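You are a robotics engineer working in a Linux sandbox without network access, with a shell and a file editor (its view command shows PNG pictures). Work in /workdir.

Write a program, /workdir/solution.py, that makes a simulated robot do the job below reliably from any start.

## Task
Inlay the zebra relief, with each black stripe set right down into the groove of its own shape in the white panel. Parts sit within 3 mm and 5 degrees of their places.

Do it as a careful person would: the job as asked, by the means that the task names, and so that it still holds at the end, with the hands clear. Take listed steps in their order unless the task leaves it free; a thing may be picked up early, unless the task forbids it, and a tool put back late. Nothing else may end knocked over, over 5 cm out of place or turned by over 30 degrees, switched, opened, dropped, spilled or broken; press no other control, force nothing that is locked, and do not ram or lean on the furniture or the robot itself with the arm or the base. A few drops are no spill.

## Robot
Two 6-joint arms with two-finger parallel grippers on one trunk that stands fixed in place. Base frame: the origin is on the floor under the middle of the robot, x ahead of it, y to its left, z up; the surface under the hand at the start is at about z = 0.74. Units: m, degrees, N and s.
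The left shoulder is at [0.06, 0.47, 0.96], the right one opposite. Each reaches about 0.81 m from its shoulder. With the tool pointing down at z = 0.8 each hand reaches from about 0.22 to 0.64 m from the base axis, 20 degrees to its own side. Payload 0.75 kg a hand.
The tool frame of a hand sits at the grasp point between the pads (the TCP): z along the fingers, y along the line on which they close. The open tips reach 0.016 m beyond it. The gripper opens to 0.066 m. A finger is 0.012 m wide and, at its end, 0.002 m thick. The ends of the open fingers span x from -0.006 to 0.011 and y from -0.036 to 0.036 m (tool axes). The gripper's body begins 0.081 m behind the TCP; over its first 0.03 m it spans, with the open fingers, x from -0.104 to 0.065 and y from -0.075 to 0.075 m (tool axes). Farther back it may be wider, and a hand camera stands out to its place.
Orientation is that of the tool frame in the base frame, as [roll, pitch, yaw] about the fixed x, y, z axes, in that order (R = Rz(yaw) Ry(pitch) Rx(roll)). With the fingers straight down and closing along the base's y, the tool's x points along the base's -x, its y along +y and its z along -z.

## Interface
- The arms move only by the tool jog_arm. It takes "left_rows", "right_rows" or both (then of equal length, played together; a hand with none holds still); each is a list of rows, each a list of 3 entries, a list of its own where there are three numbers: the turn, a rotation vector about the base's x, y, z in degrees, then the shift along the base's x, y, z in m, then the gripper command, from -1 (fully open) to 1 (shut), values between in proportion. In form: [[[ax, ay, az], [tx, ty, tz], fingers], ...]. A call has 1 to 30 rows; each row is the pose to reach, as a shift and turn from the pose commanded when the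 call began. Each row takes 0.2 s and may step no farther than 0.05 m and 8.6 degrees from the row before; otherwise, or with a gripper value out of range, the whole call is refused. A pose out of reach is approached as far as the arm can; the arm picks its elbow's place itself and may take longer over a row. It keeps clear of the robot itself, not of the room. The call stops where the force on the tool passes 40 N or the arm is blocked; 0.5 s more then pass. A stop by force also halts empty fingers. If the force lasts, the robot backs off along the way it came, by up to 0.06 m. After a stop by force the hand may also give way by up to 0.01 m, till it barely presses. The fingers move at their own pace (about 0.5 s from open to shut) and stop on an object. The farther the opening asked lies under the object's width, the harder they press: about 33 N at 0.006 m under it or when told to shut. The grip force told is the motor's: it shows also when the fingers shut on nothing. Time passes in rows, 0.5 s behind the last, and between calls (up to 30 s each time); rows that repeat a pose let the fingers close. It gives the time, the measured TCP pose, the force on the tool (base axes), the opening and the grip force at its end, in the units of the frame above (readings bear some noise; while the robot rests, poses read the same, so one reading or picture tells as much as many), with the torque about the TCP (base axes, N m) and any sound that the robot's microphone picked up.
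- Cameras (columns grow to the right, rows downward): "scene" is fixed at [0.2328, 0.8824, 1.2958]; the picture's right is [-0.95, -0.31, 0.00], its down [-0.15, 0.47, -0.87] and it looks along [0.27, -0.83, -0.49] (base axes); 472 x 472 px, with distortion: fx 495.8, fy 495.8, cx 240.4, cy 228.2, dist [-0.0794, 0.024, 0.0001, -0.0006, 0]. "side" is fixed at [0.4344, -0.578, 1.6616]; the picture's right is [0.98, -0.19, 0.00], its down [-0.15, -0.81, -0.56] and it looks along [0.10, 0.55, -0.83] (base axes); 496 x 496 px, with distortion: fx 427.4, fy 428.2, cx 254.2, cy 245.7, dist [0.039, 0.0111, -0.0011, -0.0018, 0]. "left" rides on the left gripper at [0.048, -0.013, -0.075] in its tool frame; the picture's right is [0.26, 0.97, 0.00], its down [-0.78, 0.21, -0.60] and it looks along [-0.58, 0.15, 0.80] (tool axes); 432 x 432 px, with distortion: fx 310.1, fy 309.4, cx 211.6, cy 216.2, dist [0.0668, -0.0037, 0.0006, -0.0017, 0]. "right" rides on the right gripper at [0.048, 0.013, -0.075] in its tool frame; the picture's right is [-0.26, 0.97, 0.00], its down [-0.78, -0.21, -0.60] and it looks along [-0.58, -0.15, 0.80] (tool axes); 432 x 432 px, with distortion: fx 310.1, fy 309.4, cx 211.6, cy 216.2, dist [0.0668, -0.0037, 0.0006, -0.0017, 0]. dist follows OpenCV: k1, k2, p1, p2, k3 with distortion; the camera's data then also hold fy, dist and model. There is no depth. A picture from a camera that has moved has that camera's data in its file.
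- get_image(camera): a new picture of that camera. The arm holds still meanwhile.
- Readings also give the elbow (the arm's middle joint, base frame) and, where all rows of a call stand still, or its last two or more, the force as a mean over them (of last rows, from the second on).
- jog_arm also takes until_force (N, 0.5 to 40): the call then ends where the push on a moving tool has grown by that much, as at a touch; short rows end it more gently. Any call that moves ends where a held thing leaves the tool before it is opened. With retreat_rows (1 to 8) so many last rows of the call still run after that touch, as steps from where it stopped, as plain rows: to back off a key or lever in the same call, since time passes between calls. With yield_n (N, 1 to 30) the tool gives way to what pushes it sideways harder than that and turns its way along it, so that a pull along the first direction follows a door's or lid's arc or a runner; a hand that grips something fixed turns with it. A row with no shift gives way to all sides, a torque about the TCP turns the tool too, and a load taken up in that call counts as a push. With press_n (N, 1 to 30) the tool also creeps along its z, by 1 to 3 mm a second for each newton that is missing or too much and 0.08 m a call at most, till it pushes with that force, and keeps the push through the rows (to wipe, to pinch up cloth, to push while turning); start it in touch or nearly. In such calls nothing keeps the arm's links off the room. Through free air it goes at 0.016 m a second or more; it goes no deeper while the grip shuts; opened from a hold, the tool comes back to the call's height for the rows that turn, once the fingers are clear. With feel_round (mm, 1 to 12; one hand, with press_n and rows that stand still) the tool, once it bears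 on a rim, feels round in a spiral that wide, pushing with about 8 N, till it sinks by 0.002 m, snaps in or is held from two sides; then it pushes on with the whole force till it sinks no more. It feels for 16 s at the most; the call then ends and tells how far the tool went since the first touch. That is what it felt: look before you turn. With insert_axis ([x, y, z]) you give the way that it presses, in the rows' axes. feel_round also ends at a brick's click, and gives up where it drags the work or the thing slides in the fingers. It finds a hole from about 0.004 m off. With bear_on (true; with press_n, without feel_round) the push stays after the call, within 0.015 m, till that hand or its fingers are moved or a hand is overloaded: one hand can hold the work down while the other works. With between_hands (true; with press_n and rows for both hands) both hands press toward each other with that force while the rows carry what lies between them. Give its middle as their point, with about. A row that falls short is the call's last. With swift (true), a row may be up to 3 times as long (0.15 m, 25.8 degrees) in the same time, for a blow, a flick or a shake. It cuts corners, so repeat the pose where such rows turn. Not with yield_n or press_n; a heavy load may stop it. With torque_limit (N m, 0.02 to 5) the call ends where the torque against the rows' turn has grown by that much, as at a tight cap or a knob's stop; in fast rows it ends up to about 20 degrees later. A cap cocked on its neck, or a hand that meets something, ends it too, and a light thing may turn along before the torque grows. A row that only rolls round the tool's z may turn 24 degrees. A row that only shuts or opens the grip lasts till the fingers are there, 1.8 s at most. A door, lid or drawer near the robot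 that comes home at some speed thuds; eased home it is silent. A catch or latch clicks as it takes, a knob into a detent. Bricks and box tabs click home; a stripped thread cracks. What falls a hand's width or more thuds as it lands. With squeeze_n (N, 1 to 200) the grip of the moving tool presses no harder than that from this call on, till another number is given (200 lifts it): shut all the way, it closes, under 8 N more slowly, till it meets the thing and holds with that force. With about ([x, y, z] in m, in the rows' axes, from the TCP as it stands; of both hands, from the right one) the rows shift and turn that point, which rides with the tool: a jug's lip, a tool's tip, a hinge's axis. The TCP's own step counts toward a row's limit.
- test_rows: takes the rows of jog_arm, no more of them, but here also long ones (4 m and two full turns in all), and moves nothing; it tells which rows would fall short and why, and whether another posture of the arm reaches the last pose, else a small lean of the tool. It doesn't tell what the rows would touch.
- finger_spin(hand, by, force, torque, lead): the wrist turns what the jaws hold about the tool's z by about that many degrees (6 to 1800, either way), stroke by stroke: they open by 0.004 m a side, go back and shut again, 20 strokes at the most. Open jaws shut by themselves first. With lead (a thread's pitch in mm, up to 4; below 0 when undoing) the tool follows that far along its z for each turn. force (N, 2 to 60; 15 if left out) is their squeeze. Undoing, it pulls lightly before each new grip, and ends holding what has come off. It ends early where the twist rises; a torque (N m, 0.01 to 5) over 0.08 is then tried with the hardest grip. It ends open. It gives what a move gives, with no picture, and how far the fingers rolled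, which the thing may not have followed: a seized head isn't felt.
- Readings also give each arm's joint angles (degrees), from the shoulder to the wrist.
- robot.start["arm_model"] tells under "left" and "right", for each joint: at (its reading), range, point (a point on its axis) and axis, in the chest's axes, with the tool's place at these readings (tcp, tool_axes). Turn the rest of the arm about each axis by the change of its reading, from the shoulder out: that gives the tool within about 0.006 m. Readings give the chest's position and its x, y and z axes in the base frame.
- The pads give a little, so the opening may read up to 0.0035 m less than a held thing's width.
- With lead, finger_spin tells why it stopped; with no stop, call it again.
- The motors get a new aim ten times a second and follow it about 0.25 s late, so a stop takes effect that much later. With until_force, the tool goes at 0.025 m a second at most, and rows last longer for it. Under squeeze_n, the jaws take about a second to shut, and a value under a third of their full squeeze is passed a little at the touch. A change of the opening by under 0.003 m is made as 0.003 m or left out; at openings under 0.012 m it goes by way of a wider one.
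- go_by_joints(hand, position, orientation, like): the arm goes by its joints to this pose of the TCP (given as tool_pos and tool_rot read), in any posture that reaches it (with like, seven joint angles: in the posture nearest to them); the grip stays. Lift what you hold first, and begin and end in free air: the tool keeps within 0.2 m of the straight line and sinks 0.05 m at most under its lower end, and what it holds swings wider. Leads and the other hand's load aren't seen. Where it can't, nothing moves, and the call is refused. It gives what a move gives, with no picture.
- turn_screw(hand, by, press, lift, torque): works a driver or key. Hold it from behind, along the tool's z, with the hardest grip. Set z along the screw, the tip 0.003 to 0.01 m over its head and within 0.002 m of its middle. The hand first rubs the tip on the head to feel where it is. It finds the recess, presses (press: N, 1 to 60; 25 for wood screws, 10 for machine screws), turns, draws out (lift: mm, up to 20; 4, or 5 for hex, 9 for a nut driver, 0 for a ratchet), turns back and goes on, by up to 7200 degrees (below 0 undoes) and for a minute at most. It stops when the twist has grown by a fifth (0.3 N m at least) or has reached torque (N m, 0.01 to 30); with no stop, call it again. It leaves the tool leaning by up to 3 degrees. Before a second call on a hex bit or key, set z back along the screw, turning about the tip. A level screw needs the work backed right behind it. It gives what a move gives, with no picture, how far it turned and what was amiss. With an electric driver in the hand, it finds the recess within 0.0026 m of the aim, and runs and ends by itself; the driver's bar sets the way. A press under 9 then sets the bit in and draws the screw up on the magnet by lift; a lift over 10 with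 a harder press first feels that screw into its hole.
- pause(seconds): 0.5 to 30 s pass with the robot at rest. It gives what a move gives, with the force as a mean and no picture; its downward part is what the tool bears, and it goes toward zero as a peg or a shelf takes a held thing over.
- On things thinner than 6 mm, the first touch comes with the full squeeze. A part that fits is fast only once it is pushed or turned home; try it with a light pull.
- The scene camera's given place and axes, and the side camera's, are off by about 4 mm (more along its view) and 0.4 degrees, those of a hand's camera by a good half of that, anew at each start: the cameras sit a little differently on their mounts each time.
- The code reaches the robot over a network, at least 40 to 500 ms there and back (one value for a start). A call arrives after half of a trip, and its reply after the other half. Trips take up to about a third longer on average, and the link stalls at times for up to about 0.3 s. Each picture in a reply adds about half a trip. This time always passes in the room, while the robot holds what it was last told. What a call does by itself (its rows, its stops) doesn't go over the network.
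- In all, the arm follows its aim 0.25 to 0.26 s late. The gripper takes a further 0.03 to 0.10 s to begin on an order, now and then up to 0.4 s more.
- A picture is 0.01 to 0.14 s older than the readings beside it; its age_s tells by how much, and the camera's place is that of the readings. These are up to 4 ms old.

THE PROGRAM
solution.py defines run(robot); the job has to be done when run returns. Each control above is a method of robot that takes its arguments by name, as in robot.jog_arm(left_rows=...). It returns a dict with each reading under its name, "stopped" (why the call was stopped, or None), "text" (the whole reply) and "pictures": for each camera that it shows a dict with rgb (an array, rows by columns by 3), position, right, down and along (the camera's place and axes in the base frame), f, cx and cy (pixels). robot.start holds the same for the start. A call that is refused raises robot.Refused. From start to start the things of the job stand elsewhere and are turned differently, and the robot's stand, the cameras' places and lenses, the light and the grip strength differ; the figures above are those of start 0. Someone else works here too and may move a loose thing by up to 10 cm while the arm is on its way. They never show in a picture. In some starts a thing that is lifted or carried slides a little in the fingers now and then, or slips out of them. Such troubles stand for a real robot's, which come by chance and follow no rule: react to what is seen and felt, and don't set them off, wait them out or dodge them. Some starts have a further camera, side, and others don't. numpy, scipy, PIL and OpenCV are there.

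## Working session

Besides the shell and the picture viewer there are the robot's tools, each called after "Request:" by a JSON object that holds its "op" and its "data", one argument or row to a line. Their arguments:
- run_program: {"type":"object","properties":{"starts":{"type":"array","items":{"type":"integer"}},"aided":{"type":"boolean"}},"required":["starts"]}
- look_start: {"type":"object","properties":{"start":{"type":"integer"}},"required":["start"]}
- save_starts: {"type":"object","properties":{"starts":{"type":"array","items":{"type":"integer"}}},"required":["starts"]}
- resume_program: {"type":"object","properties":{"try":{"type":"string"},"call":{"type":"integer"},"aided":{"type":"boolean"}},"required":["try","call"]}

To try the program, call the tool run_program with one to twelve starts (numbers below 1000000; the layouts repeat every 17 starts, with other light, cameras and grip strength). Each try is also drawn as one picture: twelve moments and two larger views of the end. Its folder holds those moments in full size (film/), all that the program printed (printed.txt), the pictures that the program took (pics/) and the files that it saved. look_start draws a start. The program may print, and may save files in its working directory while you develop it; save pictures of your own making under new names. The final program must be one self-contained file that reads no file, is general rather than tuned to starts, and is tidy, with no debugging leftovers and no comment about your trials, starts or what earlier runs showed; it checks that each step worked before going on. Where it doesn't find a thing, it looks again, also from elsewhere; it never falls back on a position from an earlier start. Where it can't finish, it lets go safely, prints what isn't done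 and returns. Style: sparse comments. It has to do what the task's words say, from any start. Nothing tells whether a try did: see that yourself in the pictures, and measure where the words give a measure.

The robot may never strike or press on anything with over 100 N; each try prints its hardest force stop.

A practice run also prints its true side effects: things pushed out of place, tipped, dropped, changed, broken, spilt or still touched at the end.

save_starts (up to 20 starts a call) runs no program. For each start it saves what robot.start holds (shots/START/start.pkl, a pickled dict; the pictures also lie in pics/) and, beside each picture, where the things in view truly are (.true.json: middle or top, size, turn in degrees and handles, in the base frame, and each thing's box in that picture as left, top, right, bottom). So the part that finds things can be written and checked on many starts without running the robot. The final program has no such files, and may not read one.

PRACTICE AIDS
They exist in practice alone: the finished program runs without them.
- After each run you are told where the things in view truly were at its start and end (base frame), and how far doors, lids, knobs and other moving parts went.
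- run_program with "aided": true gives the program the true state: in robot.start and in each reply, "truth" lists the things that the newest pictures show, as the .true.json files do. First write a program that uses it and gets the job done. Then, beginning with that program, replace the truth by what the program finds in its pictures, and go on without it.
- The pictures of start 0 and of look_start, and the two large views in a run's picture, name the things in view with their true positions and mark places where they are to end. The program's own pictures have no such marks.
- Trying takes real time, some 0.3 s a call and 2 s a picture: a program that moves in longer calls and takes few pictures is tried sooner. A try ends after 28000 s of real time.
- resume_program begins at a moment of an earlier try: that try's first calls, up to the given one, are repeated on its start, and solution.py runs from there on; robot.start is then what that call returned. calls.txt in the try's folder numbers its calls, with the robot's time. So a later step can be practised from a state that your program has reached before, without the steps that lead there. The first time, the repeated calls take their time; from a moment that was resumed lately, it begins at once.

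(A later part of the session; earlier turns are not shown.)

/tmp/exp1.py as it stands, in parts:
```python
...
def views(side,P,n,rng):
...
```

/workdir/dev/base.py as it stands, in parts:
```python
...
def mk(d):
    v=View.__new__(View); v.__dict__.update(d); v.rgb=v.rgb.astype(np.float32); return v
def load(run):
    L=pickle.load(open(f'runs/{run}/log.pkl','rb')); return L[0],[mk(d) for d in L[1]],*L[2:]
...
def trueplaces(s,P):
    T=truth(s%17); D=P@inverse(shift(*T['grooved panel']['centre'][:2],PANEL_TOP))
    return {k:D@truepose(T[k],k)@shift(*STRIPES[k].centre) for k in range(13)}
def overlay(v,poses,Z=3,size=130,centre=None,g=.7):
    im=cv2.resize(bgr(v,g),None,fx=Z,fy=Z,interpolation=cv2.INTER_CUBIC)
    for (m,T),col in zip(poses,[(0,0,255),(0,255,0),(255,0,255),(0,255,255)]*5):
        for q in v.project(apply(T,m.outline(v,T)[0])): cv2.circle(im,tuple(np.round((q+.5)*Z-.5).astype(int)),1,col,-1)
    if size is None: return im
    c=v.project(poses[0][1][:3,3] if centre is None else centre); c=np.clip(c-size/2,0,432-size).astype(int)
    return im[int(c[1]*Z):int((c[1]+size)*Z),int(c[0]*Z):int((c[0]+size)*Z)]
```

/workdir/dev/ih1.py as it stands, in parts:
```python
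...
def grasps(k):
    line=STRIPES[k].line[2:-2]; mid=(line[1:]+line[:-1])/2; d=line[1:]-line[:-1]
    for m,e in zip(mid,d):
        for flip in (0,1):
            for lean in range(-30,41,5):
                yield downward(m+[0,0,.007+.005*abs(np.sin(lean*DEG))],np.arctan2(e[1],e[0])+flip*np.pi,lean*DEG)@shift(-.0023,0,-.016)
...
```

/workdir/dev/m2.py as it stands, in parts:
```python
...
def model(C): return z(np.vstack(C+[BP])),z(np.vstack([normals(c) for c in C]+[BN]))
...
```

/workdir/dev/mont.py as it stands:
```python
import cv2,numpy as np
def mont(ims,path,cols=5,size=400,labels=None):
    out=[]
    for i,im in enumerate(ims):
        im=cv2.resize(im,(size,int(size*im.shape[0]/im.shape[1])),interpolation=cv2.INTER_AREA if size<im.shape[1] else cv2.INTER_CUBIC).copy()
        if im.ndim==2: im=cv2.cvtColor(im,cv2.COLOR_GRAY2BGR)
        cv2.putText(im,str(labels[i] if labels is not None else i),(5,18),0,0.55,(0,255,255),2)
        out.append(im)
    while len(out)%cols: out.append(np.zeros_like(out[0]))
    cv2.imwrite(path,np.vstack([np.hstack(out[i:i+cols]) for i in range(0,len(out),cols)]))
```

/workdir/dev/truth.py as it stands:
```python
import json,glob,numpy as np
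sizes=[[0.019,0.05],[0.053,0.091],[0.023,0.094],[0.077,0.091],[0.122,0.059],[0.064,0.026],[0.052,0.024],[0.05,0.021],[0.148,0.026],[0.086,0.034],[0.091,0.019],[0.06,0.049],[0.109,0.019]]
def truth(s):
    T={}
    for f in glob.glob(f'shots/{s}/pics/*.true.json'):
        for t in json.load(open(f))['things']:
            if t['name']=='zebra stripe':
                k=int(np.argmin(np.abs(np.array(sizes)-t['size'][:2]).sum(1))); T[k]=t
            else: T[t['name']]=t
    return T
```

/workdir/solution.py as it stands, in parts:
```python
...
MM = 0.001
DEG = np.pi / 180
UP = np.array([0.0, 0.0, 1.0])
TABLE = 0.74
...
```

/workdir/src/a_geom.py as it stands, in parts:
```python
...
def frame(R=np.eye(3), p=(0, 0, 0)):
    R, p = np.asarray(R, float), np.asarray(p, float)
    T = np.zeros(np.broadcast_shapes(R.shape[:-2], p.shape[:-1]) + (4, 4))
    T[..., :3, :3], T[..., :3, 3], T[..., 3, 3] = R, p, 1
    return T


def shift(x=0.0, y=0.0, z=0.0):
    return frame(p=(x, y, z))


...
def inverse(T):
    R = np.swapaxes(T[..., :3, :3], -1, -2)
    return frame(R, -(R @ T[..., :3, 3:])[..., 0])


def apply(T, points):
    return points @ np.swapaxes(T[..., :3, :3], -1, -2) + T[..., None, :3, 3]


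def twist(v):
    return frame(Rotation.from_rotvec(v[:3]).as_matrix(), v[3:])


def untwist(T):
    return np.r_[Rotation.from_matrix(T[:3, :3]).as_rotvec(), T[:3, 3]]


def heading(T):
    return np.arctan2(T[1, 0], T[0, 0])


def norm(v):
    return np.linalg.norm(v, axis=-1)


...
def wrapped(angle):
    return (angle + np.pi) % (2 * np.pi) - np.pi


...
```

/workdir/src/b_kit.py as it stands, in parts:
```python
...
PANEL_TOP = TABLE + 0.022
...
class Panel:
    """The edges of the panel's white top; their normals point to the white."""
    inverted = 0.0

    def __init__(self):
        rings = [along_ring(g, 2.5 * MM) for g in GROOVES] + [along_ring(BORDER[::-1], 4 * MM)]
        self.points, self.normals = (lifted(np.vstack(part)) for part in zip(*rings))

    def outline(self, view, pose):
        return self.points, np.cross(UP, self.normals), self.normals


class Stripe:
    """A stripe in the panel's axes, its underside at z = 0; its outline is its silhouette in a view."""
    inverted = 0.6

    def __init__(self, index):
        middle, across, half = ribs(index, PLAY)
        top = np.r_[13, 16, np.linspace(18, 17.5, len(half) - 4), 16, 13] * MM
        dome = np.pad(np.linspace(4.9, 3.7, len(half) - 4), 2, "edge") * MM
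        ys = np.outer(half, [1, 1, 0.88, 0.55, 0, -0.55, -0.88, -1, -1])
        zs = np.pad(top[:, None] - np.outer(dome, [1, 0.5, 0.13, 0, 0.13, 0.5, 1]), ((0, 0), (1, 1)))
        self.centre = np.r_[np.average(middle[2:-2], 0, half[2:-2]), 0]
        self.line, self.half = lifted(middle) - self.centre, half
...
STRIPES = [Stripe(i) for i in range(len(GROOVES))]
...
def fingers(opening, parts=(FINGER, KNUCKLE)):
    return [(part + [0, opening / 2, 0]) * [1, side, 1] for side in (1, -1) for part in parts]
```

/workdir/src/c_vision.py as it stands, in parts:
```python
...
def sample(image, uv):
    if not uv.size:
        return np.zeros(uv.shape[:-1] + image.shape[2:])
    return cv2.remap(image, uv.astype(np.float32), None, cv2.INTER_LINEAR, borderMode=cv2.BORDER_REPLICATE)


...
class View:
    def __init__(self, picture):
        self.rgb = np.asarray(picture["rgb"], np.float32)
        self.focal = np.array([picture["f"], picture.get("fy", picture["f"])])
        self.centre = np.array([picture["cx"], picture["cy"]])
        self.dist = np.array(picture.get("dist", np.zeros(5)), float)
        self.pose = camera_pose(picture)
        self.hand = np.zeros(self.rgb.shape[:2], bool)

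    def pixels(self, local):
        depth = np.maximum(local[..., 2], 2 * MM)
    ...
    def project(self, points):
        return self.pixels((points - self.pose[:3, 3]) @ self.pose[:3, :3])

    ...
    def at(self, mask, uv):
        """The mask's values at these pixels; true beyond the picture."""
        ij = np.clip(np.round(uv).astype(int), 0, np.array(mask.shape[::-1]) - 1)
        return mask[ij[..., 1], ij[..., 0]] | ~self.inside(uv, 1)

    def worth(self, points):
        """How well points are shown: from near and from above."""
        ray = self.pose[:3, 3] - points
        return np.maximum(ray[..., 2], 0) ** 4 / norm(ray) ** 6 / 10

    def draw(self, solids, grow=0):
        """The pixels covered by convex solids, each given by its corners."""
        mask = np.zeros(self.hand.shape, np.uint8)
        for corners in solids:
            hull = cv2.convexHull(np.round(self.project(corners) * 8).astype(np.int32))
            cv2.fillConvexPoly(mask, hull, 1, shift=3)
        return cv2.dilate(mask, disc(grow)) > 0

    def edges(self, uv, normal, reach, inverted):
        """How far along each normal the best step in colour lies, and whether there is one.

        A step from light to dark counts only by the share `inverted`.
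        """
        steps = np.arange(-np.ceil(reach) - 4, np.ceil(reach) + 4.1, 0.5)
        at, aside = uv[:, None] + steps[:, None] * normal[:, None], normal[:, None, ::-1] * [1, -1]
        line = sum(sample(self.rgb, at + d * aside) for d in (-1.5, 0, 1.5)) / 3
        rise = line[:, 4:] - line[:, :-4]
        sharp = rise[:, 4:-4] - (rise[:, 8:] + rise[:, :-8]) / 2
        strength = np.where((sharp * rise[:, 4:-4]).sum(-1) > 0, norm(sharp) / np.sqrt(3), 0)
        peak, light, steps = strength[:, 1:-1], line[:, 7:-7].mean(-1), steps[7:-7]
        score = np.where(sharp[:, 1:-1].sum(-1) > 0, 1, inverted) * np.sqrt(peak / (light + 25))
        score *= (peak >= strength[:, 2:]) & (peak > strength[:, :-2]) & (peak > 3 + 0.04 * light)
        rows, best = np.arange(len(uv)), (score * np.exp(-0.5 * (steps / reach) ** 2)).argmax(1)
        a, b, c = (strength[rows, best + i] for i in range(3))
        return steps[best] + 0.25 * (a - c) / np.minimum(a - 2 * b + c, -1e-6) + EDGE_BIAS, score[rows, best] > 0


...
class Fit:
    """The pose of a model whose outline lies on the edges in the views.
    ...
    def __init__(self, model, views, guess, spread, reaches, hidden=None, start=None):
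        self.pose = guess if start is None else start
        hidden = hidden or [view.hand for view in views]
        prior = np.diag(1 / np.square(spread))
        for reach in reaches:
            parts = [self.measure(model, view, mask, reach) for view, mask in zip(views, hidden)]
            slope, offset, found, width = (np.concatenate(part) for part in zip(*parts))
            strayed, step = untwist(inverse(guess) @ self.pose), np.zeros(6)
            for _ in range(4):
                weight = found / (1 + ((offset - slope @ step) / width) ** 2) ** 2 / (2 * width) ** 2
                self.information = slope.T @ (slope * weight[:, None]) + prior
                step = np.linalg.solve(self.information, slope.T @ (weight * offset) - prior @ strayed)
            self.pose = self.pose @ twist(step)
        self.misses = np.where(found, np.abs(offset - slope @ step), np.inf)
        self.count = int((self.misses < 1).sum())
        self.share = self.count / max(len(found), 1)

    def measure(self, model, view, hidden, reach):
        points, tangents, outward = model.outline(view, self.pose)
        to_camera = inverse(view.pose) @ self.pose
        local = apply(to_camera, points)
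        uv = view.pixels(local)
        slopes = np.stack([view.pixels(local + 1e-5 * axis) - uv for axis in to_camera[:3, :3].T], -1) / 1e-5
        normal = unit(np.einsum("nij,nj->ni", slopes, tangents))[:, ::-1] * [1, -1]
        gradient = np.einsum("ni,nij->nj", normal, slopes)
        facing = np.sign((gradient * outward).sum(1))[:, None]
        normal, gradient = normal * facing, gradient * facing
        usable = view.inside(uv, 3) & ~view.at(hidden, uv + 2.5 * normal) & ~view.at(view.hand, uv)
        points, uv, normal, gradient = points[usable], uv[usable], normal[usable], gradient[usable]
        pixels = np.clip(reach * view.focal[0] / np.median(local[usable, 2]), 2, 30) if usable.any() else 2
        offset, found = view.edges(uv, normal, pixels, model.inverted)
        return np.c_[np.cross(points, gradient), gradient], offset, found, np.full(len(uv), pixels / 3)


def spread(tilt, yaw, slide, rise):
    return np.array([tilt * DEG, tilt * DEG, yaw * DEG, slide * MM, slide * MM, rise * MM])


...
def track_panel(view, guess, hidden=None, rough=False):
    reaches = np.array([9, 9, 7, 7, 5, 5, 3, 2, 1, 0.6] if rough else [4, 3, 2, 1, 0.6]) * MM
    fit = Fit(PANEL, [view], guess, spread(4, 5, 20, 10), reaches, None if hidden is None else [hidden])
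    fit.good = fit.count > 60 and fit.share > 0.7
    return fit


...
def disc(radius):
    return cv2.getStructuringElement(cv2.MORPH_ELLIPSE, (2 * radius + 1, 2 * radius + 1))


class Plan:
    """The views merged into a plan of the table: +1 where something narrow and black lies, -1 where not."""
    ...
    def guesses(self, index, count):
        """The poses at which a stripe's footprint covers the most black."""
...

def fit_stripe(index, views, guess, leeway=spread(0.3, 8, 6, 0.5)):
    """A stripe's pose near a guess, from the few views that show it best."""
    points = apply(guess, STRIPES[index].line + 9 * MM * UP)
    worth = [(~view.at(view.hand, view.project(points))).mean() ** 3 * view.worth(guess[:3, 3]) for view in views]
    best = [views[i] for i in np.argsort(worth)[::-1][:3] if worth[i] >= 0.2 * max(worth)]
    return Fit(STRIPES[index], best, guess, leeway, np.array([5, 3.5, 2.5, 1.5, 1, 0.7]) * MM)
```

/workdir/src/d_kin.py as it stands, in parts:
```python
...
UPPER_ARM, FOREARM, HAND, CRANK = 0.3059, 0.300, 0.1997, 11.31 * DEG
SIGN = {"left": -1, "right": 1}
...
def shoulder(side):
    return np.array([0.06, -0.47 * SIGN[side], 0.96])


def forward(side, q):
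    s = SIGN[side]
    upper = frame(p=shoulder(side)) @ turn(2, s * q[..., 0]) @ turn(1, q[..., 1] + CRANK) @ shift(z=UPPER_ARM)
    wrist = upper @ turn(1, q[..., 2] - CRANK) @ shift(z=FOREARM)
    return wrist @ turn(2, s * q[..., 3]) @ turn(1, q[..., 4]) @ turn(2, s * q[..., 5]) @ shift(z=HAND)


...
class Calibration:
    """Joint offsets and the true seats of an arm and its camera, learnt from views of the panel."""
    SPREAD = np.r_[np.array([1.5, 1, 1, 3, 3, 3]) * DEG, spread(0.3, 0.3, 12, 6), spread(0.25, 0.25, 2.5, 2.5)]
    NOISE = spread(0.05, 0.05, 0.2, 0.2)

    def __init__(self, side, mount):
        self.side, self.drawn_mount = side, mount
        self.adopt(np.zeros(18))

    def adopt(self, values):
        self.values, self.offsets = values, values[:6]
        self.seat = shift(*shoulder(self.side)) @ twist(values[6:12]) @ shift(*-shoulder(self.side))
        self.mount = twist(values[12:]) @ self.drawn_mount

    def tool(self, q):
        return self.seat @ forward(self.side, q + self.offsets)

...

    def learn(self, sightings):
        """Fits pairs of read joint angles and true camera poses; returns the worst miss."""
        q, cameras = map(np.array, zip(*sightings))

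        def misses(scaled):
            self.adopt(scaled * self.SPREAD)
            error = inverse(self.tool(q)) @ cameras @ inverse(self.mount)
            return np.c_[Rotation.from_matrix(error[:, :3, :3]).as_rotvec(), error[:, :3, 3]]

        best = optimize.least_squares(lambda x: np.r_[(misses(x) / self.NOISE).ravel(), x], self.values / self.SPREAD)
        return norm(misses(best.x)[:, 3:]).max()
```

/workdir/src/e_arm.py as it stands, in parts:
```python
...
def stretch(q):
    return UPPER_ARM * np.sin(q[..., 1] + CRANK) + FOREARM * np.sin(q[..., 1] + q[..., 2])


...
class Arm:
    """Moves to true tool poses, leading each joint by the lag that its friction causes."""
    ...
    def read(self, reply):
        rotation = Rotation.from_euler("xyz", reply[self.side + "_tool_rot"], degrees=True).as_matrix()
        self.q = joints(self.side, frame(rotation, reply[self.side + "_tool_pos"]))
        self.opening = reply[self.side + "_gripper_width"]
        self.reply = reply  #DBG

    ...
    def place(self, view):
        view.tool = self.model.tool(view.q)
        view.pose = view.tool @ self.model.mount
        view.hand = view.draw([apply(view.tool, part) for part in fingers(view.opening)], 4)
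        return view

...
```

View /workdir/view/t.png

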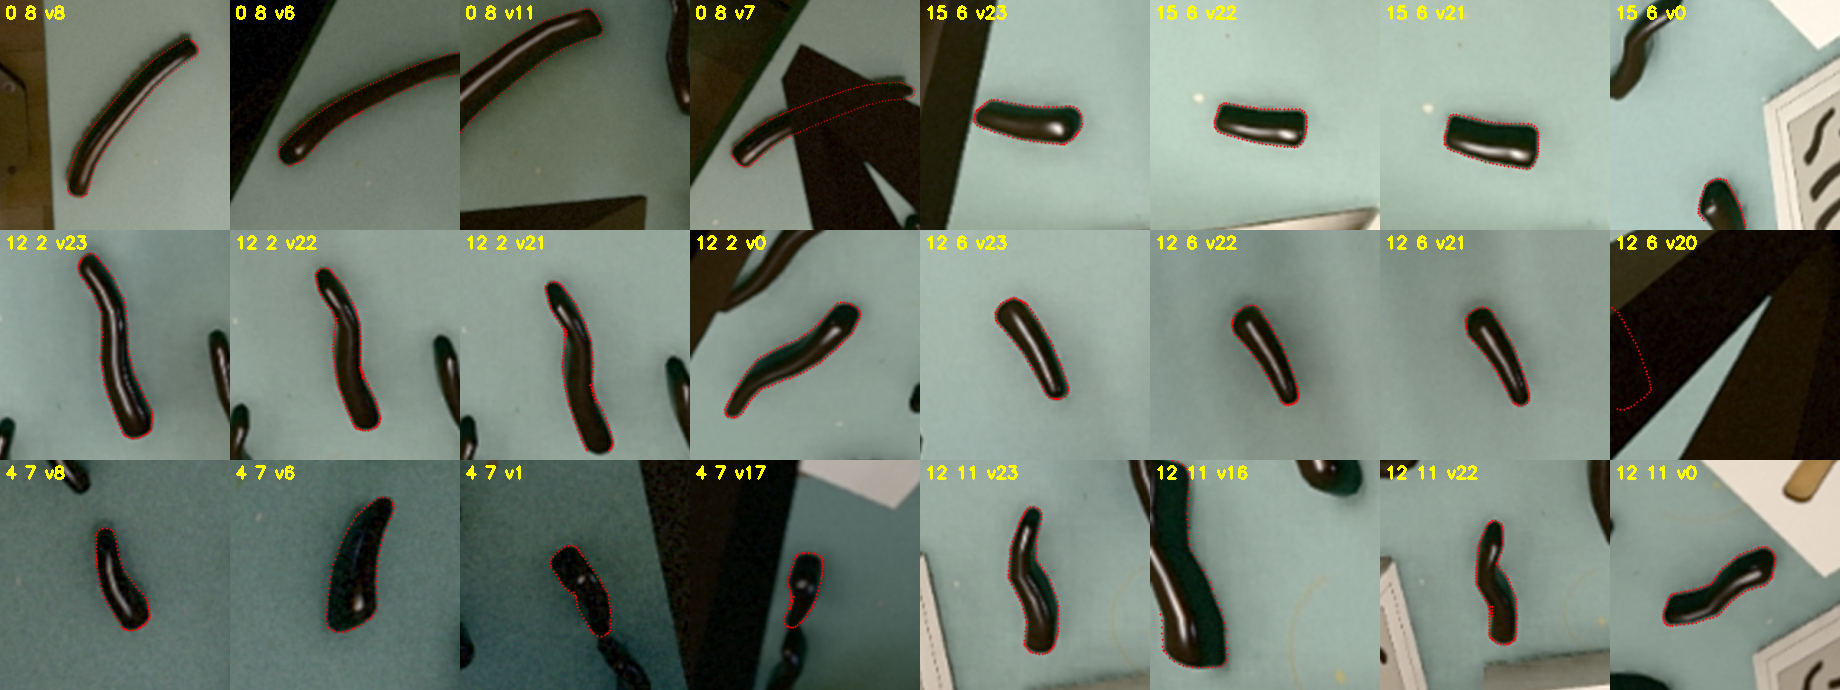

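```bash
cd /workdir; cat > dev/k3.py <<'E'
from base import *
D={}
for s in (0,1,2,3,4,5,8,26,11,12,15,16):
    P,V,vals=load(f'012_start{s}'); X=trueplaces(s,P); st=pickle.load(open(f'shots/{s}/start.pkl','rb'))
    class R: start=st
    for side in SIGN:
        a=Arm(R,side); O=[]
        for i,v in enumerate([v for v in V if v.side==side]):
            f=track_panel(v,P,rough=True); o=dict(q=v.q,pose=v.pose,fit=(f.pose,f.information,f.count,f.share),st=[])
            for k in range(13):
                if (~v.at(v.hand,v.project(apply(X[k],STRIPES[k].line+9*MM*UP)))).all() and v.worth(X[k][:3,3])>.1:
                    g=fit_stripe(k,[v],X[k])
                    if g.share>.9: o['st'].append((k,(inverse(v.pose)@g.pose)[:3,3],X[k][:3,3]))
            O.append(o)
        D[s,side]=(P,a.model.drawn_mount,O); print(s,side,[(o['fit'][2],round(o['fit'][3],2),len(o['st'])) for o in O[6:]])
pickle.dump(D,open('dev/k3.pkl','wb'))
E
python dev/k3.py | tail -6
cat > dev/k4.py <<'E'
from base import *
D=pickle.load(open('dev/k3.pkl','rb'))
def solve(side,P,mount,O,extra,n=12):
    O=[o for o in O[:n] if o['fit'][2]>60 and o['fit'][3]>.8]
    q=np.array([o['q'] for o in O]); seen=np.array([inverse(o['pose'])@o['fit'][0] for o in O])
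    W=np.array([np.linalg.cholesky(np.linalg.inv(np.linalg.inv(o['fit'][1])+np.diag(spread(.03,.03,.15,.15)**2))).T for o in O])
    SP=np.r_[Calibration.SPREAD,[1.]*len(extra)]
    def cam(x,q):
        x=x*SP; seat=shift(*shoulder(side))@twist(x[6:12])@shift(*-shoulder(side)); m=twist(x[12:18])@mount
        qq=q+x[:6]; E=np.eye(4)
        for e,c in zip(extra,x[18:]):
            if e[0]=='q': qq=qq+c*DEG*e[2](q,side)[:,None]*np.eye(6)[e[1]]
        T=forward(side,qq)
        for e,c in zip(extra,x[18:]):
            if e[0]=='t': T=T@shift(*np.eye(3)[e[1]]*c*3*MM)
            if e[0]=='f': T=frame(p=e[1](qq,side)*c*3*MM)@T
        return seat@T@m
    def res(x):
        e=inverse(seen)@inverse(cam(x,q))@P; r=np.c_[Rotation.from_matrix(e[:,:3,:3]).as_rotvec(),e[:,:3,3]]
        return np.r_[np.einsum('nij,nj->ni',W,r).ravel(),x]
    b=optimize.least_squares(res,np.zeros(len(SP))); return b,lambda q:cam(b.x,q),len(O)
def g4(j):
    def f(q,side):
        T=forward(side,q); T2=forward(side,q+1e-4*np.eye(6)[j]); c=np.array([.01,0,-.11])
        return -(apply(T2,c[None])-apply(T,c[None]))[:,0,2]/1e-4/.1
    return f
def sgn(j): return lambda q,side:np.tanh(g4(j)(q,side)*10)*.3
def dirn(f):
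    def g(q,side):
        th=f(q); w=SIGN[side]*q[:,0]; return np.c_[np.sin(th)*np.cos(w),np.sin(th)*np.sin(w),np.cos(th)]
    return g
VAR={'none':[],'sh':[('q',1,lambda q,s:stretch(q)/.6)],'el':[('q',2,lambda q,s:np.sin(q[:,1]+q[:,2]))],'w5':[('q',4,g4(4))],'w4':[('q',3,g4(3))],'w5s':[('q',4,sgn(4))],'w4s':[('q',3,sgn(3))],
 'up':[('f',dirn(lambda q:q[:,1]+CRANK))],'fore':[('f',dirn(lambda q:q[:,1]+q[:,2]))],'tx':[('t',0),('t',1)]}
for j in range(6): VAR[f'scale{j}']=[('q',j,lambda q,s,j=j:q[:,j])]
def test(name,extra,n=12):
    c=[];E=[];xs=[]
    for (s,side),(P,mount,O) in D.items():
        b,cam,m=solve(side,P,mount,O,extra,n); c.append(b.cost*2/(6*m)); xs.append(b.x[18:]); e=[]
        for o in O:
            C=cam(o['q'][None])[0]
            for k,p,t in o['st']:
                d=C[:3,:3]@p; w=C[:3,3]+d*(TABLE-C[2,3])/d[2]; e.append(norm(w-t))
        E.append(np.sqrt(np.mean(np.square(e)))/MM)
    print(f'{name:8s} chi {np.mean(c):.2f} max {np.max(c):.2f} err {np.mean(E):.2f} max {np.max(E):.2f}',np.mean(xs,0),np.std(xs,0))
if __name__=='__main__':
    test('six',[],6)
    for n,e in VAR.items(): test(n,e)
E
python dev/k4.py
```

```text
12 left [(170, 1.0, 1), (266, 1.0, 0), (182, 1.0, 2), (487, 1.0, 1), (1133, 1.0, 2), (1192, 1.0, 3)]
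12 right [(95, 1.0, 1), (0, 0.0, 1), (0, 0.0, 1), (0, 0.0, 3), (92, 1.0, 5), (159, 1.0, 5)]
15 left [(297, 1.0, 1), (413, 1.0, 0), (249, 1.0, 2), (397, 1.0, 2), (777, 1.0, 2), (921, 1.0, 2)]
15 right [(205, 0.97, 2), (3, 1.0, 2), (0, 0.0, 1), (0, 0.0, 2), (192, 1.0, 4), (227, 1.0, 5)]
16 left [(169, 1.0, 0), (242, 1.0, 0), (87, 0.98, 0), (288, 1.0, 2), (839, 1.0, 3), (933, 1.0, 4)]
16 right [(113, 0.99, 1), (23, 1.0, 1), (0, 0.0, 1), (0, 0.0, 4), (397, 1.0, 4), (453, 1.0, 5)]
six      chi 0.68 max 4.44 err 1.07 max 2.76 [] []
none     chi 0.88 max 5.11 err 0.65 max 1.16 [] []
sh       chi 0.85 max 4.73 err 0.64 max 1.05 [0.11] [0.14]
el       chi 0.86 max 4.77 err 0.65 max 1.17 [0.13] [0.19]
w5       chi 0.84 max 4.80 err 0.67 max 1.22 [-0.05] [0.09]
w4       chi 0.84 max 4.99 err 0.66 max 1.14 [0.01] [0.1]
w5s      chi 0.83 max 4.59 err 0.66 max 1.21 [-0.05] [0.09]
w4s      chi 0.85 max 5.10 err 0.66 max 1.10 [0.01] [0.1]
up       chi 0.85 max 5.07 err 0.66 max 1.14 [-0.11] [0.15]
fore     chi 0.84 max 4.65 err 0.65 max 1.14 [-0.11] [0.13]
tx       chi 0.88 max 5.10 err 0.65 max 1.16 [-0.07  0.02] [0.33 0.27]
scale0   chi 0.84 max 4.99 err 0.65 max 1.05 [-0.06] [0.07]
scale1   chi 0.85 max 4.80 err 0.64 max 1.05 [0.05] [0.07]
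scale2   chi 0.84 max 4.85 err 0.65 max 1.07 [-0.03] [0.03]
scale3   chi 0.84 max 4.93 err 0.66 max 1.16 [-0.01] [0.1]
scale4   chi 0.85 max 4.75 err 0.66 max 1.20 [0.02] [0.04]
scale5   chi 0.87 max 5.10 err 0.65 max 1.17 [0.] [0.02]
```

```bash
cd /workdir; cat > dev/k5.py <<'E'
import sys; sys.path.insert(0,'dev')
from k4 import *
for (s,side),(P,mount,O) in D.items():
    b,cam,m=solve(side,P,mount,O,[]); c=b.cost*2/(6*m)
    if c>1.3:
        print(s,side,round(c,2),(b.x**2).sum().round(1),b.x, {n:round(solve(side,P,mount,O,e)[0].cost*2/(6*m),1) for n,e in VAR.items()})
E
python dev/k5.py
```

```text
5 left 5.11 12.4 [ 0.3   0.49 -0.41 -0.26 -0.81  1.56  0.22 -1.68 -0.06 -0.86 -0.01 -0.32 -0.3  -1.11 -0.13  0.71 -0.72 -1.64] {'none': np.float64(5.1), 'sh': np.float64(4.7), 'el': np.float64(4.8), 'w5': np.float64(4.8), 'w4': np.float64(5.0), 'w5s': np.float64(4.6), 'w4s': np.float64(5.1), 'up': np.float64(5.1), 'fore': np.float64(4.6), 'tx': np.float64(5.1), 'scale0': np.float64(5.0), 'scale1': np.float64(4.8), 'scale2': np.float64(4.9), 'scale3': np.float64(4.9), 'scale4': np.float64(4.8), 'scale5': np.float64(5.1)}
26 left 2.04 10.7 [ 0.61  0.19  0.14 -1.33  0.88  1.41  0.67 -1.41 -0.12  0.79 -0.83 -0.17  0.01  0.12 -0.12  0.02  0.12 -1.38] {'none': np.float64(2.0), 'sh': np.float64(2.0), 'el': np.float64(2.0), 'w5': np.float64(1.9), 'w4': np.float64(1.8), 'w5s': np.float64(2.0), 'w4s': np.float64(1.9), 'up': np.float64(2.0), 'fore': np.float64(2.0), 'tx': np.float64(2.0), 'scale0': np.float64(2.0), 'scale1': np.float64(2.0), 'scale2': np.float64(2.0), 'scale3': np.float64(1.7), 'scale4': np.float64(1.9), 'scale5': np.float64(2.0)}
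11 left 4.37 20.4 [-0.68  0.75 -0.3   1.5   1.32 -0.74 -2.45 -1.71  0.14  1.14  0.33 -0.26  0.41 -0.05  0.06 -0.9  -0.08  1.84] {'none': np.float64(4.4), 'sh': np.float64(4.3), 'el': np.float64(4.4), 'w5': np.float64(4.2), 'w4': np.float64(4.2), 'w5s': np.float64(4.1), 'w4s': np.float64(4.1), 'up': np.float64(3.9), 'fore': np.float64(4.4), 'tx': np.float64(4.4), 'scale0': np.float64(3.9), 'scale1': np.float64(4.3), 'scale2': np.float64(4.1), 'scale3': np.float64(4.3), 'scale4': np.float64(4.3), 'scale5': np.float64(4.4)}
```

```bash
cd /workdir; python - <<'E'
s=open('src/d_kin.py').read()
i=s.index('    def learn(')
s=s[:i]+'''    def learn(self, sightings, panel):
        """Fits sightings of the panel, which lies at the given pose; returns the mean squared miss in sigmas."""
        q, seen, weight = map(np.array, zip(*sightings))

        def misses(scaled):
            self.adopt(scaled * self.SPREAD)
            error = inverse(self.tool(q) @ self.mount @ seen) @ panel
            error = np.c_[Rotation.from_matrix(error[:, :3, :3]).as_rotvec(), error[:, :3, 3]]
            return np.einsum("nij,nj->ni", weight, error).ravel()

        best = optimize.least_squares(lambda x: np.r_[misses(x), x], self.values / self.SPREAD)
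        return np.mean(misses(best.x) ** 2)


def sighting(view, fit):
    """Joint readings, the panel's pose in the camera's frame and the weight that it deserves."""
    doubt = np.linalg.inv(fit.information) + np.diag(spread(0.03, 0.03, 0.15, 0.15) ** 2)
    return view.q, inverse(view.pose) @ fit.pose, np.linalg.cholesky(np.linalg.inv(doubt)).T
'''
s=s.replace('    NOISE = spread(0.05, 0.05, 0.2, 0.2)\n','')
open('src/d_kin.py','w').write(s)

s=open('src/c_vision.py').read()
s=s.replace('''        self.hand = np.zeros(self.rgb.shape[:2], bool)
''','''        self.hand = np.zeros(self.rgb.shape[:2], bool)
        self.dulled = {}
''')
s=s.replace('''    def edges(self, uv, normal, reach, inverted):
        """How far along each normal the best step in colour lies, and whether there is one.

        A step from light to dark counts only by the share `inverted`.
        """
''','''    def edges(self, uv, normal, reach, glint, inverted):
        """How far along each normal the best step in colour lies, and whether there is one.

        Highlights up to the radius `glint` are ignored; a step from light to dark counts by the share `inverted`.
        """
        if glint not in self.dulled:
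            self.dulled[glint] = cv2.morphologyEx(self.rgb, cv2.MORPH_OPEN, disc(glint))
''')
s=s.replace('sample(self.rgb, at + d * aside)','sample(self.dulled[glint], at + d * aside)')
s=s.replace('''        pixels = np.clip(reach * view.focal[0] / np.median(local[usable, 2]), 2, 30) if usable.any() else 2
        offset, found = view.edges(uv, normal, pixels, model.inverted)
''','''        scale = view.focal[0] / max(np.median(local[usable, 2]), 0.05) if usable.any() else 0
        pixels = np.clip(reach * scale, 2, 30)
        offset, found = view.edges(uv, normal, pixels, round(model.glint * scale), model.inverted)
''')
s=s.replace('''        self.misses = np.where(found, np.abs(offset - slope @ step), np.inf)
        self.count = int((self.misses < 1).sum())
        self.share = self.count / max(len(found), 1)
''','''        misses = np.abs(offset - slope @ step)[found]
        self.count = int((misses < 1).sum())
        self.share = self.count / max(len(found), 1)
        self.quality = np.exp(-0.5 * (misses / 0.6) ** 2).sum() / (len(found) + 3)
''')
i=s.index('def fit_stripe')
s=s[:i]+'''def fit_stripe(index, views, guess, leeway=spread(0.3, 8, 6, 0.5)):
    """A stripe's pose near a guess and how well it fits, from the few views that show it best."""
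    points = apply(guess, STRIPES[index].line + 9 * MM * UP)
    shown = np.array([(~view.at(view.hand, view.project(points))).mean() for view in views])
    worth = shown ** 4 * [view.worth(guess[:3, 3]) for view in views] + 1e-9
    best = [i for i in np.argsort(worth)[::-1][:3] if worth[i] >= 0.25 * worth.max()]
    fits = [Fit(STRIPES[index], [views[i]], guess, leeway, STRIPE_REACHES) for i in best]
    quality = np.array([fit.quality for fit in fits])
    return np.average(quality, weights=worth[best] ** 0.5), fits[np.argmax(quality ** 4 * worth[best])].pose


STRIPE_REACHES = np.array([5, 3.5, 2.5, 1.5, 1, 0.7]) * MM
'''
open('src/c_vision.py','w').write(s)
s=open('src/b_kit.py').read()
s=s.replace('    inverted = 0.0\n','    glint, inverted = 0.0, 0.0\n').replace('    inverted = 0.6\n','    glint, inverted = 1.6 * MM, 0.6\n')
open('src/b_kit.py','w').write(s)
s=open('dev/base.py').read()
s=s.replace("v.rgb=v.rgb.astype(np.float32);","v.rgb=v.rgb.astype(np.float32); v.dulled={};")
s+='''
def survey(s):
    f=f'/tmp/sv{s}.pkl'
    P,V,vals=load(f'012_start{s}'); st=pickle.load(open(f'shots/{s}/start.pkl','rb'))
    class R: start=st
    A={}
    for side in SIGN:
        a=A[side]=Arm(R,side); S=[]
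        if os.path.exists(f): a.model.adopt(pickle.load(open(f,'rb'))[side])
        else:
          for v in V:
            if v.side==side:
                g=track_panel(v,P,rough=True)
                if g.good: S.append(sighting(v,g))
          a.model.learn(S,P)
    pickle.dump({k:a.model.values for k,a in A.items()},open(f,'wb'))
    return P,[A[v.side].place(v) for v in V],A
'''
open('dev/base.py','w').write(s)
E
cat > dev/d2.py <<'E'
from base import *
for s in map(int,sys.argv[1:]):
    P,V,_=survey(s); t=time.time(); pl=Plan(V,P,(.1,-.6),(.85,.65))
    X=trueplaces(s,P); o=''
    for k in range(13):
        G=pl.guesses(k,8); F=[(*fit_stripe(k,V,g),i) for i,(sc,g) in enumerate(G)]
        ok=lambda g:norm((g-X[k])[:2,3])<.008 and abs(wrapped(heading(g)-heading(X[k])))<.3
        a=max([(f[0],f[2]) for f in F if ok(f[1])],default=(0,-1)); b=max([f[0] for f in F if not ok(f[1])],default=0)
        o+=f' {a[0]*100:2.0f}/{b*100:2.0f}#{a[1]}'
    print(f'{s:2d}',o,round(time.time()-t))
E
python dev/d2.py 0 1 2 3 4 5 & python dev/d2.py 8 26 11 12 15 16 > /tmp/o2; wait; cat /tmp/o2
cat > dev/ih3.py <<'E'
exec(open('dev/ih1.py').read().split('U=np')[0]); exec('def grasps'+open('dev/ih1.py').read().split('def grasps')[1].split('P,LOG=')[0])
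P,LOG=pickle.load(open('runs/011_start3/log.pkl','rb')); P=shift(.492,.055,PANEL_TOP)
for k in (7,1,8):
    vs=[mk(d) for tag,j,d in LOG if j==k and tag in('over','down')]
    g=min(grasps(k),key=lambda g:norm(untwist(inverse(P@STRIPES[k].seat@shift(z=.025)@g)@vs[0].tool)/U))
    for n,v in enumerate(vs[:9:2]+vs[-1:]):
        v.hand=v.draw([apply(v.tool,p) for p in fingers(v.opening)],3); o=''
        for gl in (0,.001,.0016):
            Stripe.glint=gl
            f=Fit(STRIPES[k],[v],v.tool@inverse(g),spread(1.5,2,1.5,1),np.array([3,2,1.5,1,.7,.5])*MM); o+=f' | {f.count} {f.share:.2f} {f.quality:.2f} {np.round(untwist(g@inverse(v.tool)@f.pose)/U,1)}'
        print(k,o)
E
python dev/ih3.py
```

```text
 0  73/56#1 84/62#1 92/51#0 84/39#0 88/41#0 88/40#0 83/71#0 65/71#1 73/39#0 75/71#0 88/45#0 83/53#1 93/53#0 9
 1  69/59#2 82/58#0 93/59#0 74/37#0 88/42#0 89/42#0 92/64#0 80/66#1 81/38#0 82/70#0 90/46#0 88/54#1 94/59#0 9
 2  91/59#0 87/62#0 81/53#1 83/43#0 78/46#0 83/53#0 78/66#0 89/69#1 72/42#0 90/61#0 77/48#0 77/48#0 84/54#0 9
 3  82/65#3 87/61#2 90/63#1 86/38#0 86/45#0 88/46#0 83/76#0 86/68#1 89/44#0 92/68#0 89/51#0 80/44#0 87/56#0 10
 4  87/65#0 87/54#1 84/71#2 68/38#0 85/45#0 82/44#0 83/65#4 90/68#1 81/40#0 85/63#0 89/49#0 79/46#0 86/57#0 9
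 5  80/53#2 87/68#0 93/66#0 75/40#0 90/42#0 88/55#0 94/68#0 84/72#1 86/48#0 88/68#0 88/46#0 91/46#0 85/54#0 9
 8  86/68#1 87/69#0 90/62#0 83/38#0 90/43#0 94/55#0 92/64#0 58/65#3 69/43#0 72/63#0 91/46#0 91/38#0 80/64#0 9
26  89/61#0 90/57#0 93/63#0 86/35#0 86/42#0 94/51#0 93/73#0 88/69#2 84/39#0 90/64#0 91/49#0 89/50#4 94/56#0 9
11  79/64#1 84/50#0 83/65#1 84/42#0 82/42#0 80/43#0 78/62#1 80/66#0 65/37#0 86/58#0 83/48#0 79/49#0 75/54#0 9
12  88/58#0 87/66#0 92/63#0 84/33#0 91/44#0 91/47#0 94/70#0 87/70#2 89/44#0 84/64#1 92/57#0 87/49#2 88/59#0 9
15  91/67#0 92/60#0 92/64#1 89/40#0 90/56#0 93/52#0 86/57#2 81/69#4 90/41#0 81/65#0 90/50#0 92/43#0 93/57#1 9
16  83/63#0 87/72#0 96/59#0 85/39#0 90/45#0 88/57#0 94/67#0 85/70#3 68/47#0 88/74#1 92/51#0 91/52#1 96/59#0 9
7  | 43 0.98 0.84 [ 0.3  0.2  0.9 -0.3  1.4  0.5] | 36 0.82 0.68 [ 0.1  0.3  0.8 -0.3  1.4  0.5] | 29 0.66 0.57 [ 0.1 -0.1  0.9 -0.2  1.3  0.6]
7  | 44 1.00 0.82 [ 0.3  1.1  1.4 -0.5  1.6  0.8] | 34 0.77 0.63 [-0.2 -1.   0.5  0.4  1.4  0.5] | 32 0.73 0.57 [-0.2 -1.2  0.5  0.5  1.4  0.5]
7  | 37 0.84 0.65 [-0.2 -0.5  1.1 -0.3  1.8  0.9] | 26 0.58 0.39 [ 0.3 -0.2  1.  -0.2  1.7  0.9] | 28 0.64 0.50 [ 0.3 -0.3  1.3 -0.3  1.7  1.1]
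7  | 37 0.82 0.64 [ 0.3  0.3  1.2 -0.5  2.2  1.1] | 10 0.23 0.18 [ 0.   0.2  0.3 -0.5  0.3 -0. ] | 9 0.20 0.17 [ 0.1  0.2  0.4 -0.5 -0.  -0. ]
7  | 19 0.42 0.33 [ 0.1  0.1  0.7 -0.6  1.1  0.2] | 11 0.24 0.20 [-0.1  0.1 -0.2 -0.3  0.5  0. ] | 10 0.23 0.17 [ 0.   0.2 -0.1 -0.4  0.1 -0. ]
7  | 17 0.38 0.30 [ 0.   0.1  0.2 -0.6  0.5  0.1] | 17 0.37 0.29 [-0.   0.3 -0.3 -0.5  0.7  0.1] | 15 0.33 0.28 [ 0.   0.2  0.1 -0.6  0.4  0. ]
1  | 70 0.91 0.76 [ 0.2  0.1 -0.5 -0.9  0.   1.3] | 56 0.71 0.60 [-0.2  0.1 -0.1 -0.5 -0.1  0.8] | 50 0.62 0.54 [-0.4 -0.  -0.1 -0.3 -0.2  0.6]
1  | 68 0.87 0.73 [ 0.4  0.3 -0.6 -0.9  0.1  1.3] | 64 0.82 0.67 [ 0.3  0.3 -0.6 -0.9  0.1  1.2] | 49 0.60 0.52 [-0.3  0.3  0.  -0.2 -0.2  0.6]
1  | 70 0.91 0.70 [ 0.4  0.5 -0.2 -0.9  0.2  1.5] | 54 0.69 0.56 [-0.2  0.7  0.1 -0.4 -0.2  1. ] | 45 0.56 0.46 [-0.2  0.7  0.6  0.  -0.3  0.6]
1  | 58 0.73 0.60 [ 0.4  0.9 -0.4 -0.9  0.3  1.4] | 52 0.65 0.52 [ 0.3  1.7 -0.7 -0.9  0.1  0.6] | 48 0.59 0.49 [ 0.   1.8 -0.8 -0.8 -0.1  0.5]
1  | 68 0.86 0.66 [ 0.   0.5 -0.8 -0.9 -0.   0.9] | 58 0.73 0.59 [ 0.1  0.8 -0.5 -0.7 -0.   0.7] | 49 0.60 0.50 [-0.3  0.8 -0.2 -0.3 -0.2  0.3]
1  | 50 0.61 0.52 [-0.3  0.2 -0.2  0.2 -0.2  1. ] | 29 0.35 0.30 [ 0.5  0.1 -0.5  0.8 -0.1  0.3] | 29 0.35 0.27 [ 0.4  0.2 -0.5  0.7 -0.2  0.3]
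8  | 72 0.86 0.71 [-0.5 -0.2 -0.4  0.  -0.6  1.1] | 50 0.60 0.48 [-0.7 -0.3 -0.5  0.1 -0.6  0.9] | 51 0.61 0.48 [-0.7 -0.7 -0.5  0.2 -0.6  0.9]
8  | 70 0.84 0.67 [ 0.  -0.2 -0.8  0.1 -0.6  0.8] | 54 0.66 0.49 [-0.1 -0.6 -0.8  0.2 -0.6  0.6] | 52 0.63 0.49 [-0.2 -0.4 -0.8  0.2 -0.4  0.6]
8  | 71 0.86 0.67 [-0.6 -0.3 -1.   0.  -0.6  1. ] | 51 0.61 0.50 [-0.7  0.1 -0.7 -0.4 -0.5  1.1] | 48 0.59 0.45 [-0.6 -0.5 -1.1  0.2 -0.8  0.8]
8  | 65 0.77 0.67 [-0.5  0.4 -0.6  0.1 -0.5  0.8] | 56 0.67 0.52 [-0.5  0.7 -0.1 -0.3 -0.4  0.8] | 44 0.53 0.45 [-0.5  0.2 -0.5  0.1 -0.7  0.6]
8  | 67 0.80 0.61 [-0.9  0.2 -0.5  0.1 -1.   1.3] | 48 0.57 0.44 [-0.9 -0.5 -0.6  0.4 -1.1  1.1] | 49 0.58 0.45 [-1.  -0.5 -0.6  0.4 -1.1  1.1]
8  | 63 0.72 0.57 [-0.9  1.1 -0.6  0.1 -0.5  1. ] | 45 0.53 0.39 [-0.7 -0.  -0.6  0.4 -0.8  0.7] | 40 0.47 0.38 [-0.9 -0.1 -0.5  0.5 -0.7  0.6]
```

```bash
cd /workdir; sed -i 's/round(model.glint \* scale), model.inverted/round(model.glint * scale * (reach > 3 * MM)), model.inverted/' src/c_vision.py; python dev/d2.py 0 1 2 3 4 5 & python dev/d2.py 8 26 11 12 15 16 > /tmp/o2; wait; cat /tmp/o2
```

```text
 0  72/56#1 82/62#1 92/54#0 83/40#0 87/40#0 88/40#0 84/70#0 65/71#1 72/39#0 77/71#0 87/46#0 83/51#1 93/54#0 9
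 1  71/58#2 82/59#0 92/62#0 77/44#0 86/43#0 88/43#0 92/66#0 81/65#1 79/41#0 84/69#0 89/51#0 89/56#1 94/61#0 9
 2  92/60#0 86/62#0 80/61#1 82/45#0 77/45#0 83/55#0 78/70#0 89/70#1 72/43#0 90/61#0 76/51#0 76/55#0 84/54#0 9
 3  82/64#3 87/63#2 89/61#1 85/39#0 85/46#0 88/46#0 83/74#0 86/67#1 89/44#0 92/67#0 90/51#0 80/45#0 86/56#0 9
 4  88/65#0 87/55#1 83/69#2 71/40#0 84/47#0 81/49#0 82/67#4 91/69#1 82/40#0 87/62#0 88/50#0 79/47#0 85/60#0 9
 5  79/54#2 86/68#0 93/66#0 73/43#0 90/41#0 88/58#0 94/68#0 84/72#1 86/50#0 89/68#0 87/54#0 91/50#0 86/55#0 9
 8  86/67#1 86/69#0 90/63#0 83/38#0 89/42#0 94/56#0 93/66#0 59/65#3 70/44#0 74/63#0 91/46#0 92/40#0 80/64#0 9
26  90/63#0 88/58#0 93/65#0 84/40#0 86/46#0 95/55#0 93/72#0 87/69#2 85/39#0 90/64#0 91/51#0 89/50#4 94/56#0 9
11  80/64#1 84/50#0 83/64#1 85/44#0 82/44#0 77/45#0 78/64#1 81/67#0 67/36#0 87/59#0 82/46#0 79/49#0 75/55#0 9
12  88/62#0 87/66#0 91/63#0 83/35#0 90/44#0 91/50#0 94/68#0 86/70#2 89/44#0 84/63#1 91/57#0 88/49#2 88/60#0 9
15  91/68#0 92/60#0 92/64#1 90/37#0 89/55#0 93/51#0 87/58#2 81/68#4 90/42#0 82/65#0 90/51#0 92/43#0 94/57#1 9
16  83/63#0 86/71#0 95/59#0 84/42#0 90/44#0 88/56#0 94/68#0 86/69#3 69/48#0 88/74#1 91/50#0 91/50#1 96/58#0 9
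```

```bash
cd /workdir; cat > dev/d3.py <<'E'
from base import *
ims=[];L=[]
for s,k in((0,7),(8,7),(11,8),(16,8),(1,0),(4,3),(0,0),(8,9)):
    P,V,_=survey(s); X=trueplaces(s,P); guess=X[k]
    points = apply(guess, STRIPES[k].line + 9 * MM * UP)
    worth = [(~view.at(view.hand, view.project(points))).mean() ** 4 * view.worth(guess[:3, 3]) for view in V]
    for i in np.argsort(worth)[::-1][:3]:
        q,T=fit_stripe(k,[V[i]],guess)
        print(s,k,i,round(worth[i],2),round(q,2),untwist(inverse(X[k])@T)/U)
        ims.append(overlay(V[i],[(STRIPES[k],T)],size=150 if k in(8,3) else 100,Z=4)); L.append(f'{s} {k} v{i} {q:.2f}')
mont(ims,'view/t.png',6,300,L)
E
python dev/d3.py
```

```text
0 7 0 0.79 0.67 [-0.   -0.02  0.44 -0.09 -0.05 -0.04]
0 7 16 0.18 0.84 [ 0.01  0.01 -0.44  0.07 -0.32  0.  ]
0 7 7 0.16 0.78 [-0.02  0.01  0.42 -0.49 -0.1  -0.04]
8 7 6 0.59 0.66 [ 0.01  0.01 -0.3   0.28  0.49 -0.04]
8 7 7 0.26 0.7 [-0.01  0.    0.21  0.44 -0.   -0.02]
8 7 8 0.18 0.71 [-0.02  0.    0.27  0.33  0.12 -0.03]
11 8 6 0.41 0.71 [-0.03 -0.04  0.33  0.5  -0.64 -0.05]
11 8 8 0.4 0.79 [-0.01 -0.04  0.34 -0.86 -0.36 -0.03]
11 8 7 0.14 0.75 [ 0.01 -0.04 -0.13  0.55  0.47 -0.03]
16 8 8 0.38 0.67 [-0.    0.03 -0.09 -0.16  0.12 -0.05]
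16 8 6 0.28 0.58 [ 0.02  0.01 -0.26 -0.88  0.18 -0.04]
16 8 11 0.11 0.95 [-0.   -0.02 -0.28 -0.23  0.07 -0.02]
1 0 11 0.75 0.71 [-0.03 -0.   -0.03 -0.2  -0.42 -0.06]
1 0 10 0.64 0.68 [ 0.01  0.01  0.2  -0.21 -0.37 -0.04]
1 0 9 0.48 0.75 [ 0.01  0.01 -0.88 -0.43 -0.2  -0.05]
4 3 10 0.76 0.74 [ 0.04  0.02 -0.19 -0.24  0.7   0.02]
4 3 9 0.65 0.67 [-0.   -0.    0.14 -0.3   0.58  0.01]
4 3 11 0.57 0.93 [ 0.02  0.01  0.   -0.16  0.76  0.02]
0 0 11 0.59 0.81 [ 0.03  0.    0.11  0.09 -0.09 -0.08]
0 0 10 0.54 0.64 [ 0.01 -0.   -0.86 -0.59  0.05 -0.01]
0 0 9 0.38 0.72 [-0.    0.01  0.15 -0.19 -0.21 -0.02]
8 9 10 0.51 0.74 [ 0.02 -0.01 -0.42  0.49  0.55 -0.05]
8 9 8 0.14 0.92 [-0.    0.01 -0.28 -0.19  0.31 -0.01]
8 9 11 0.04 0.89 [ 0.01 -0.01 -0.18 -0.1   0.07  0.02]
```

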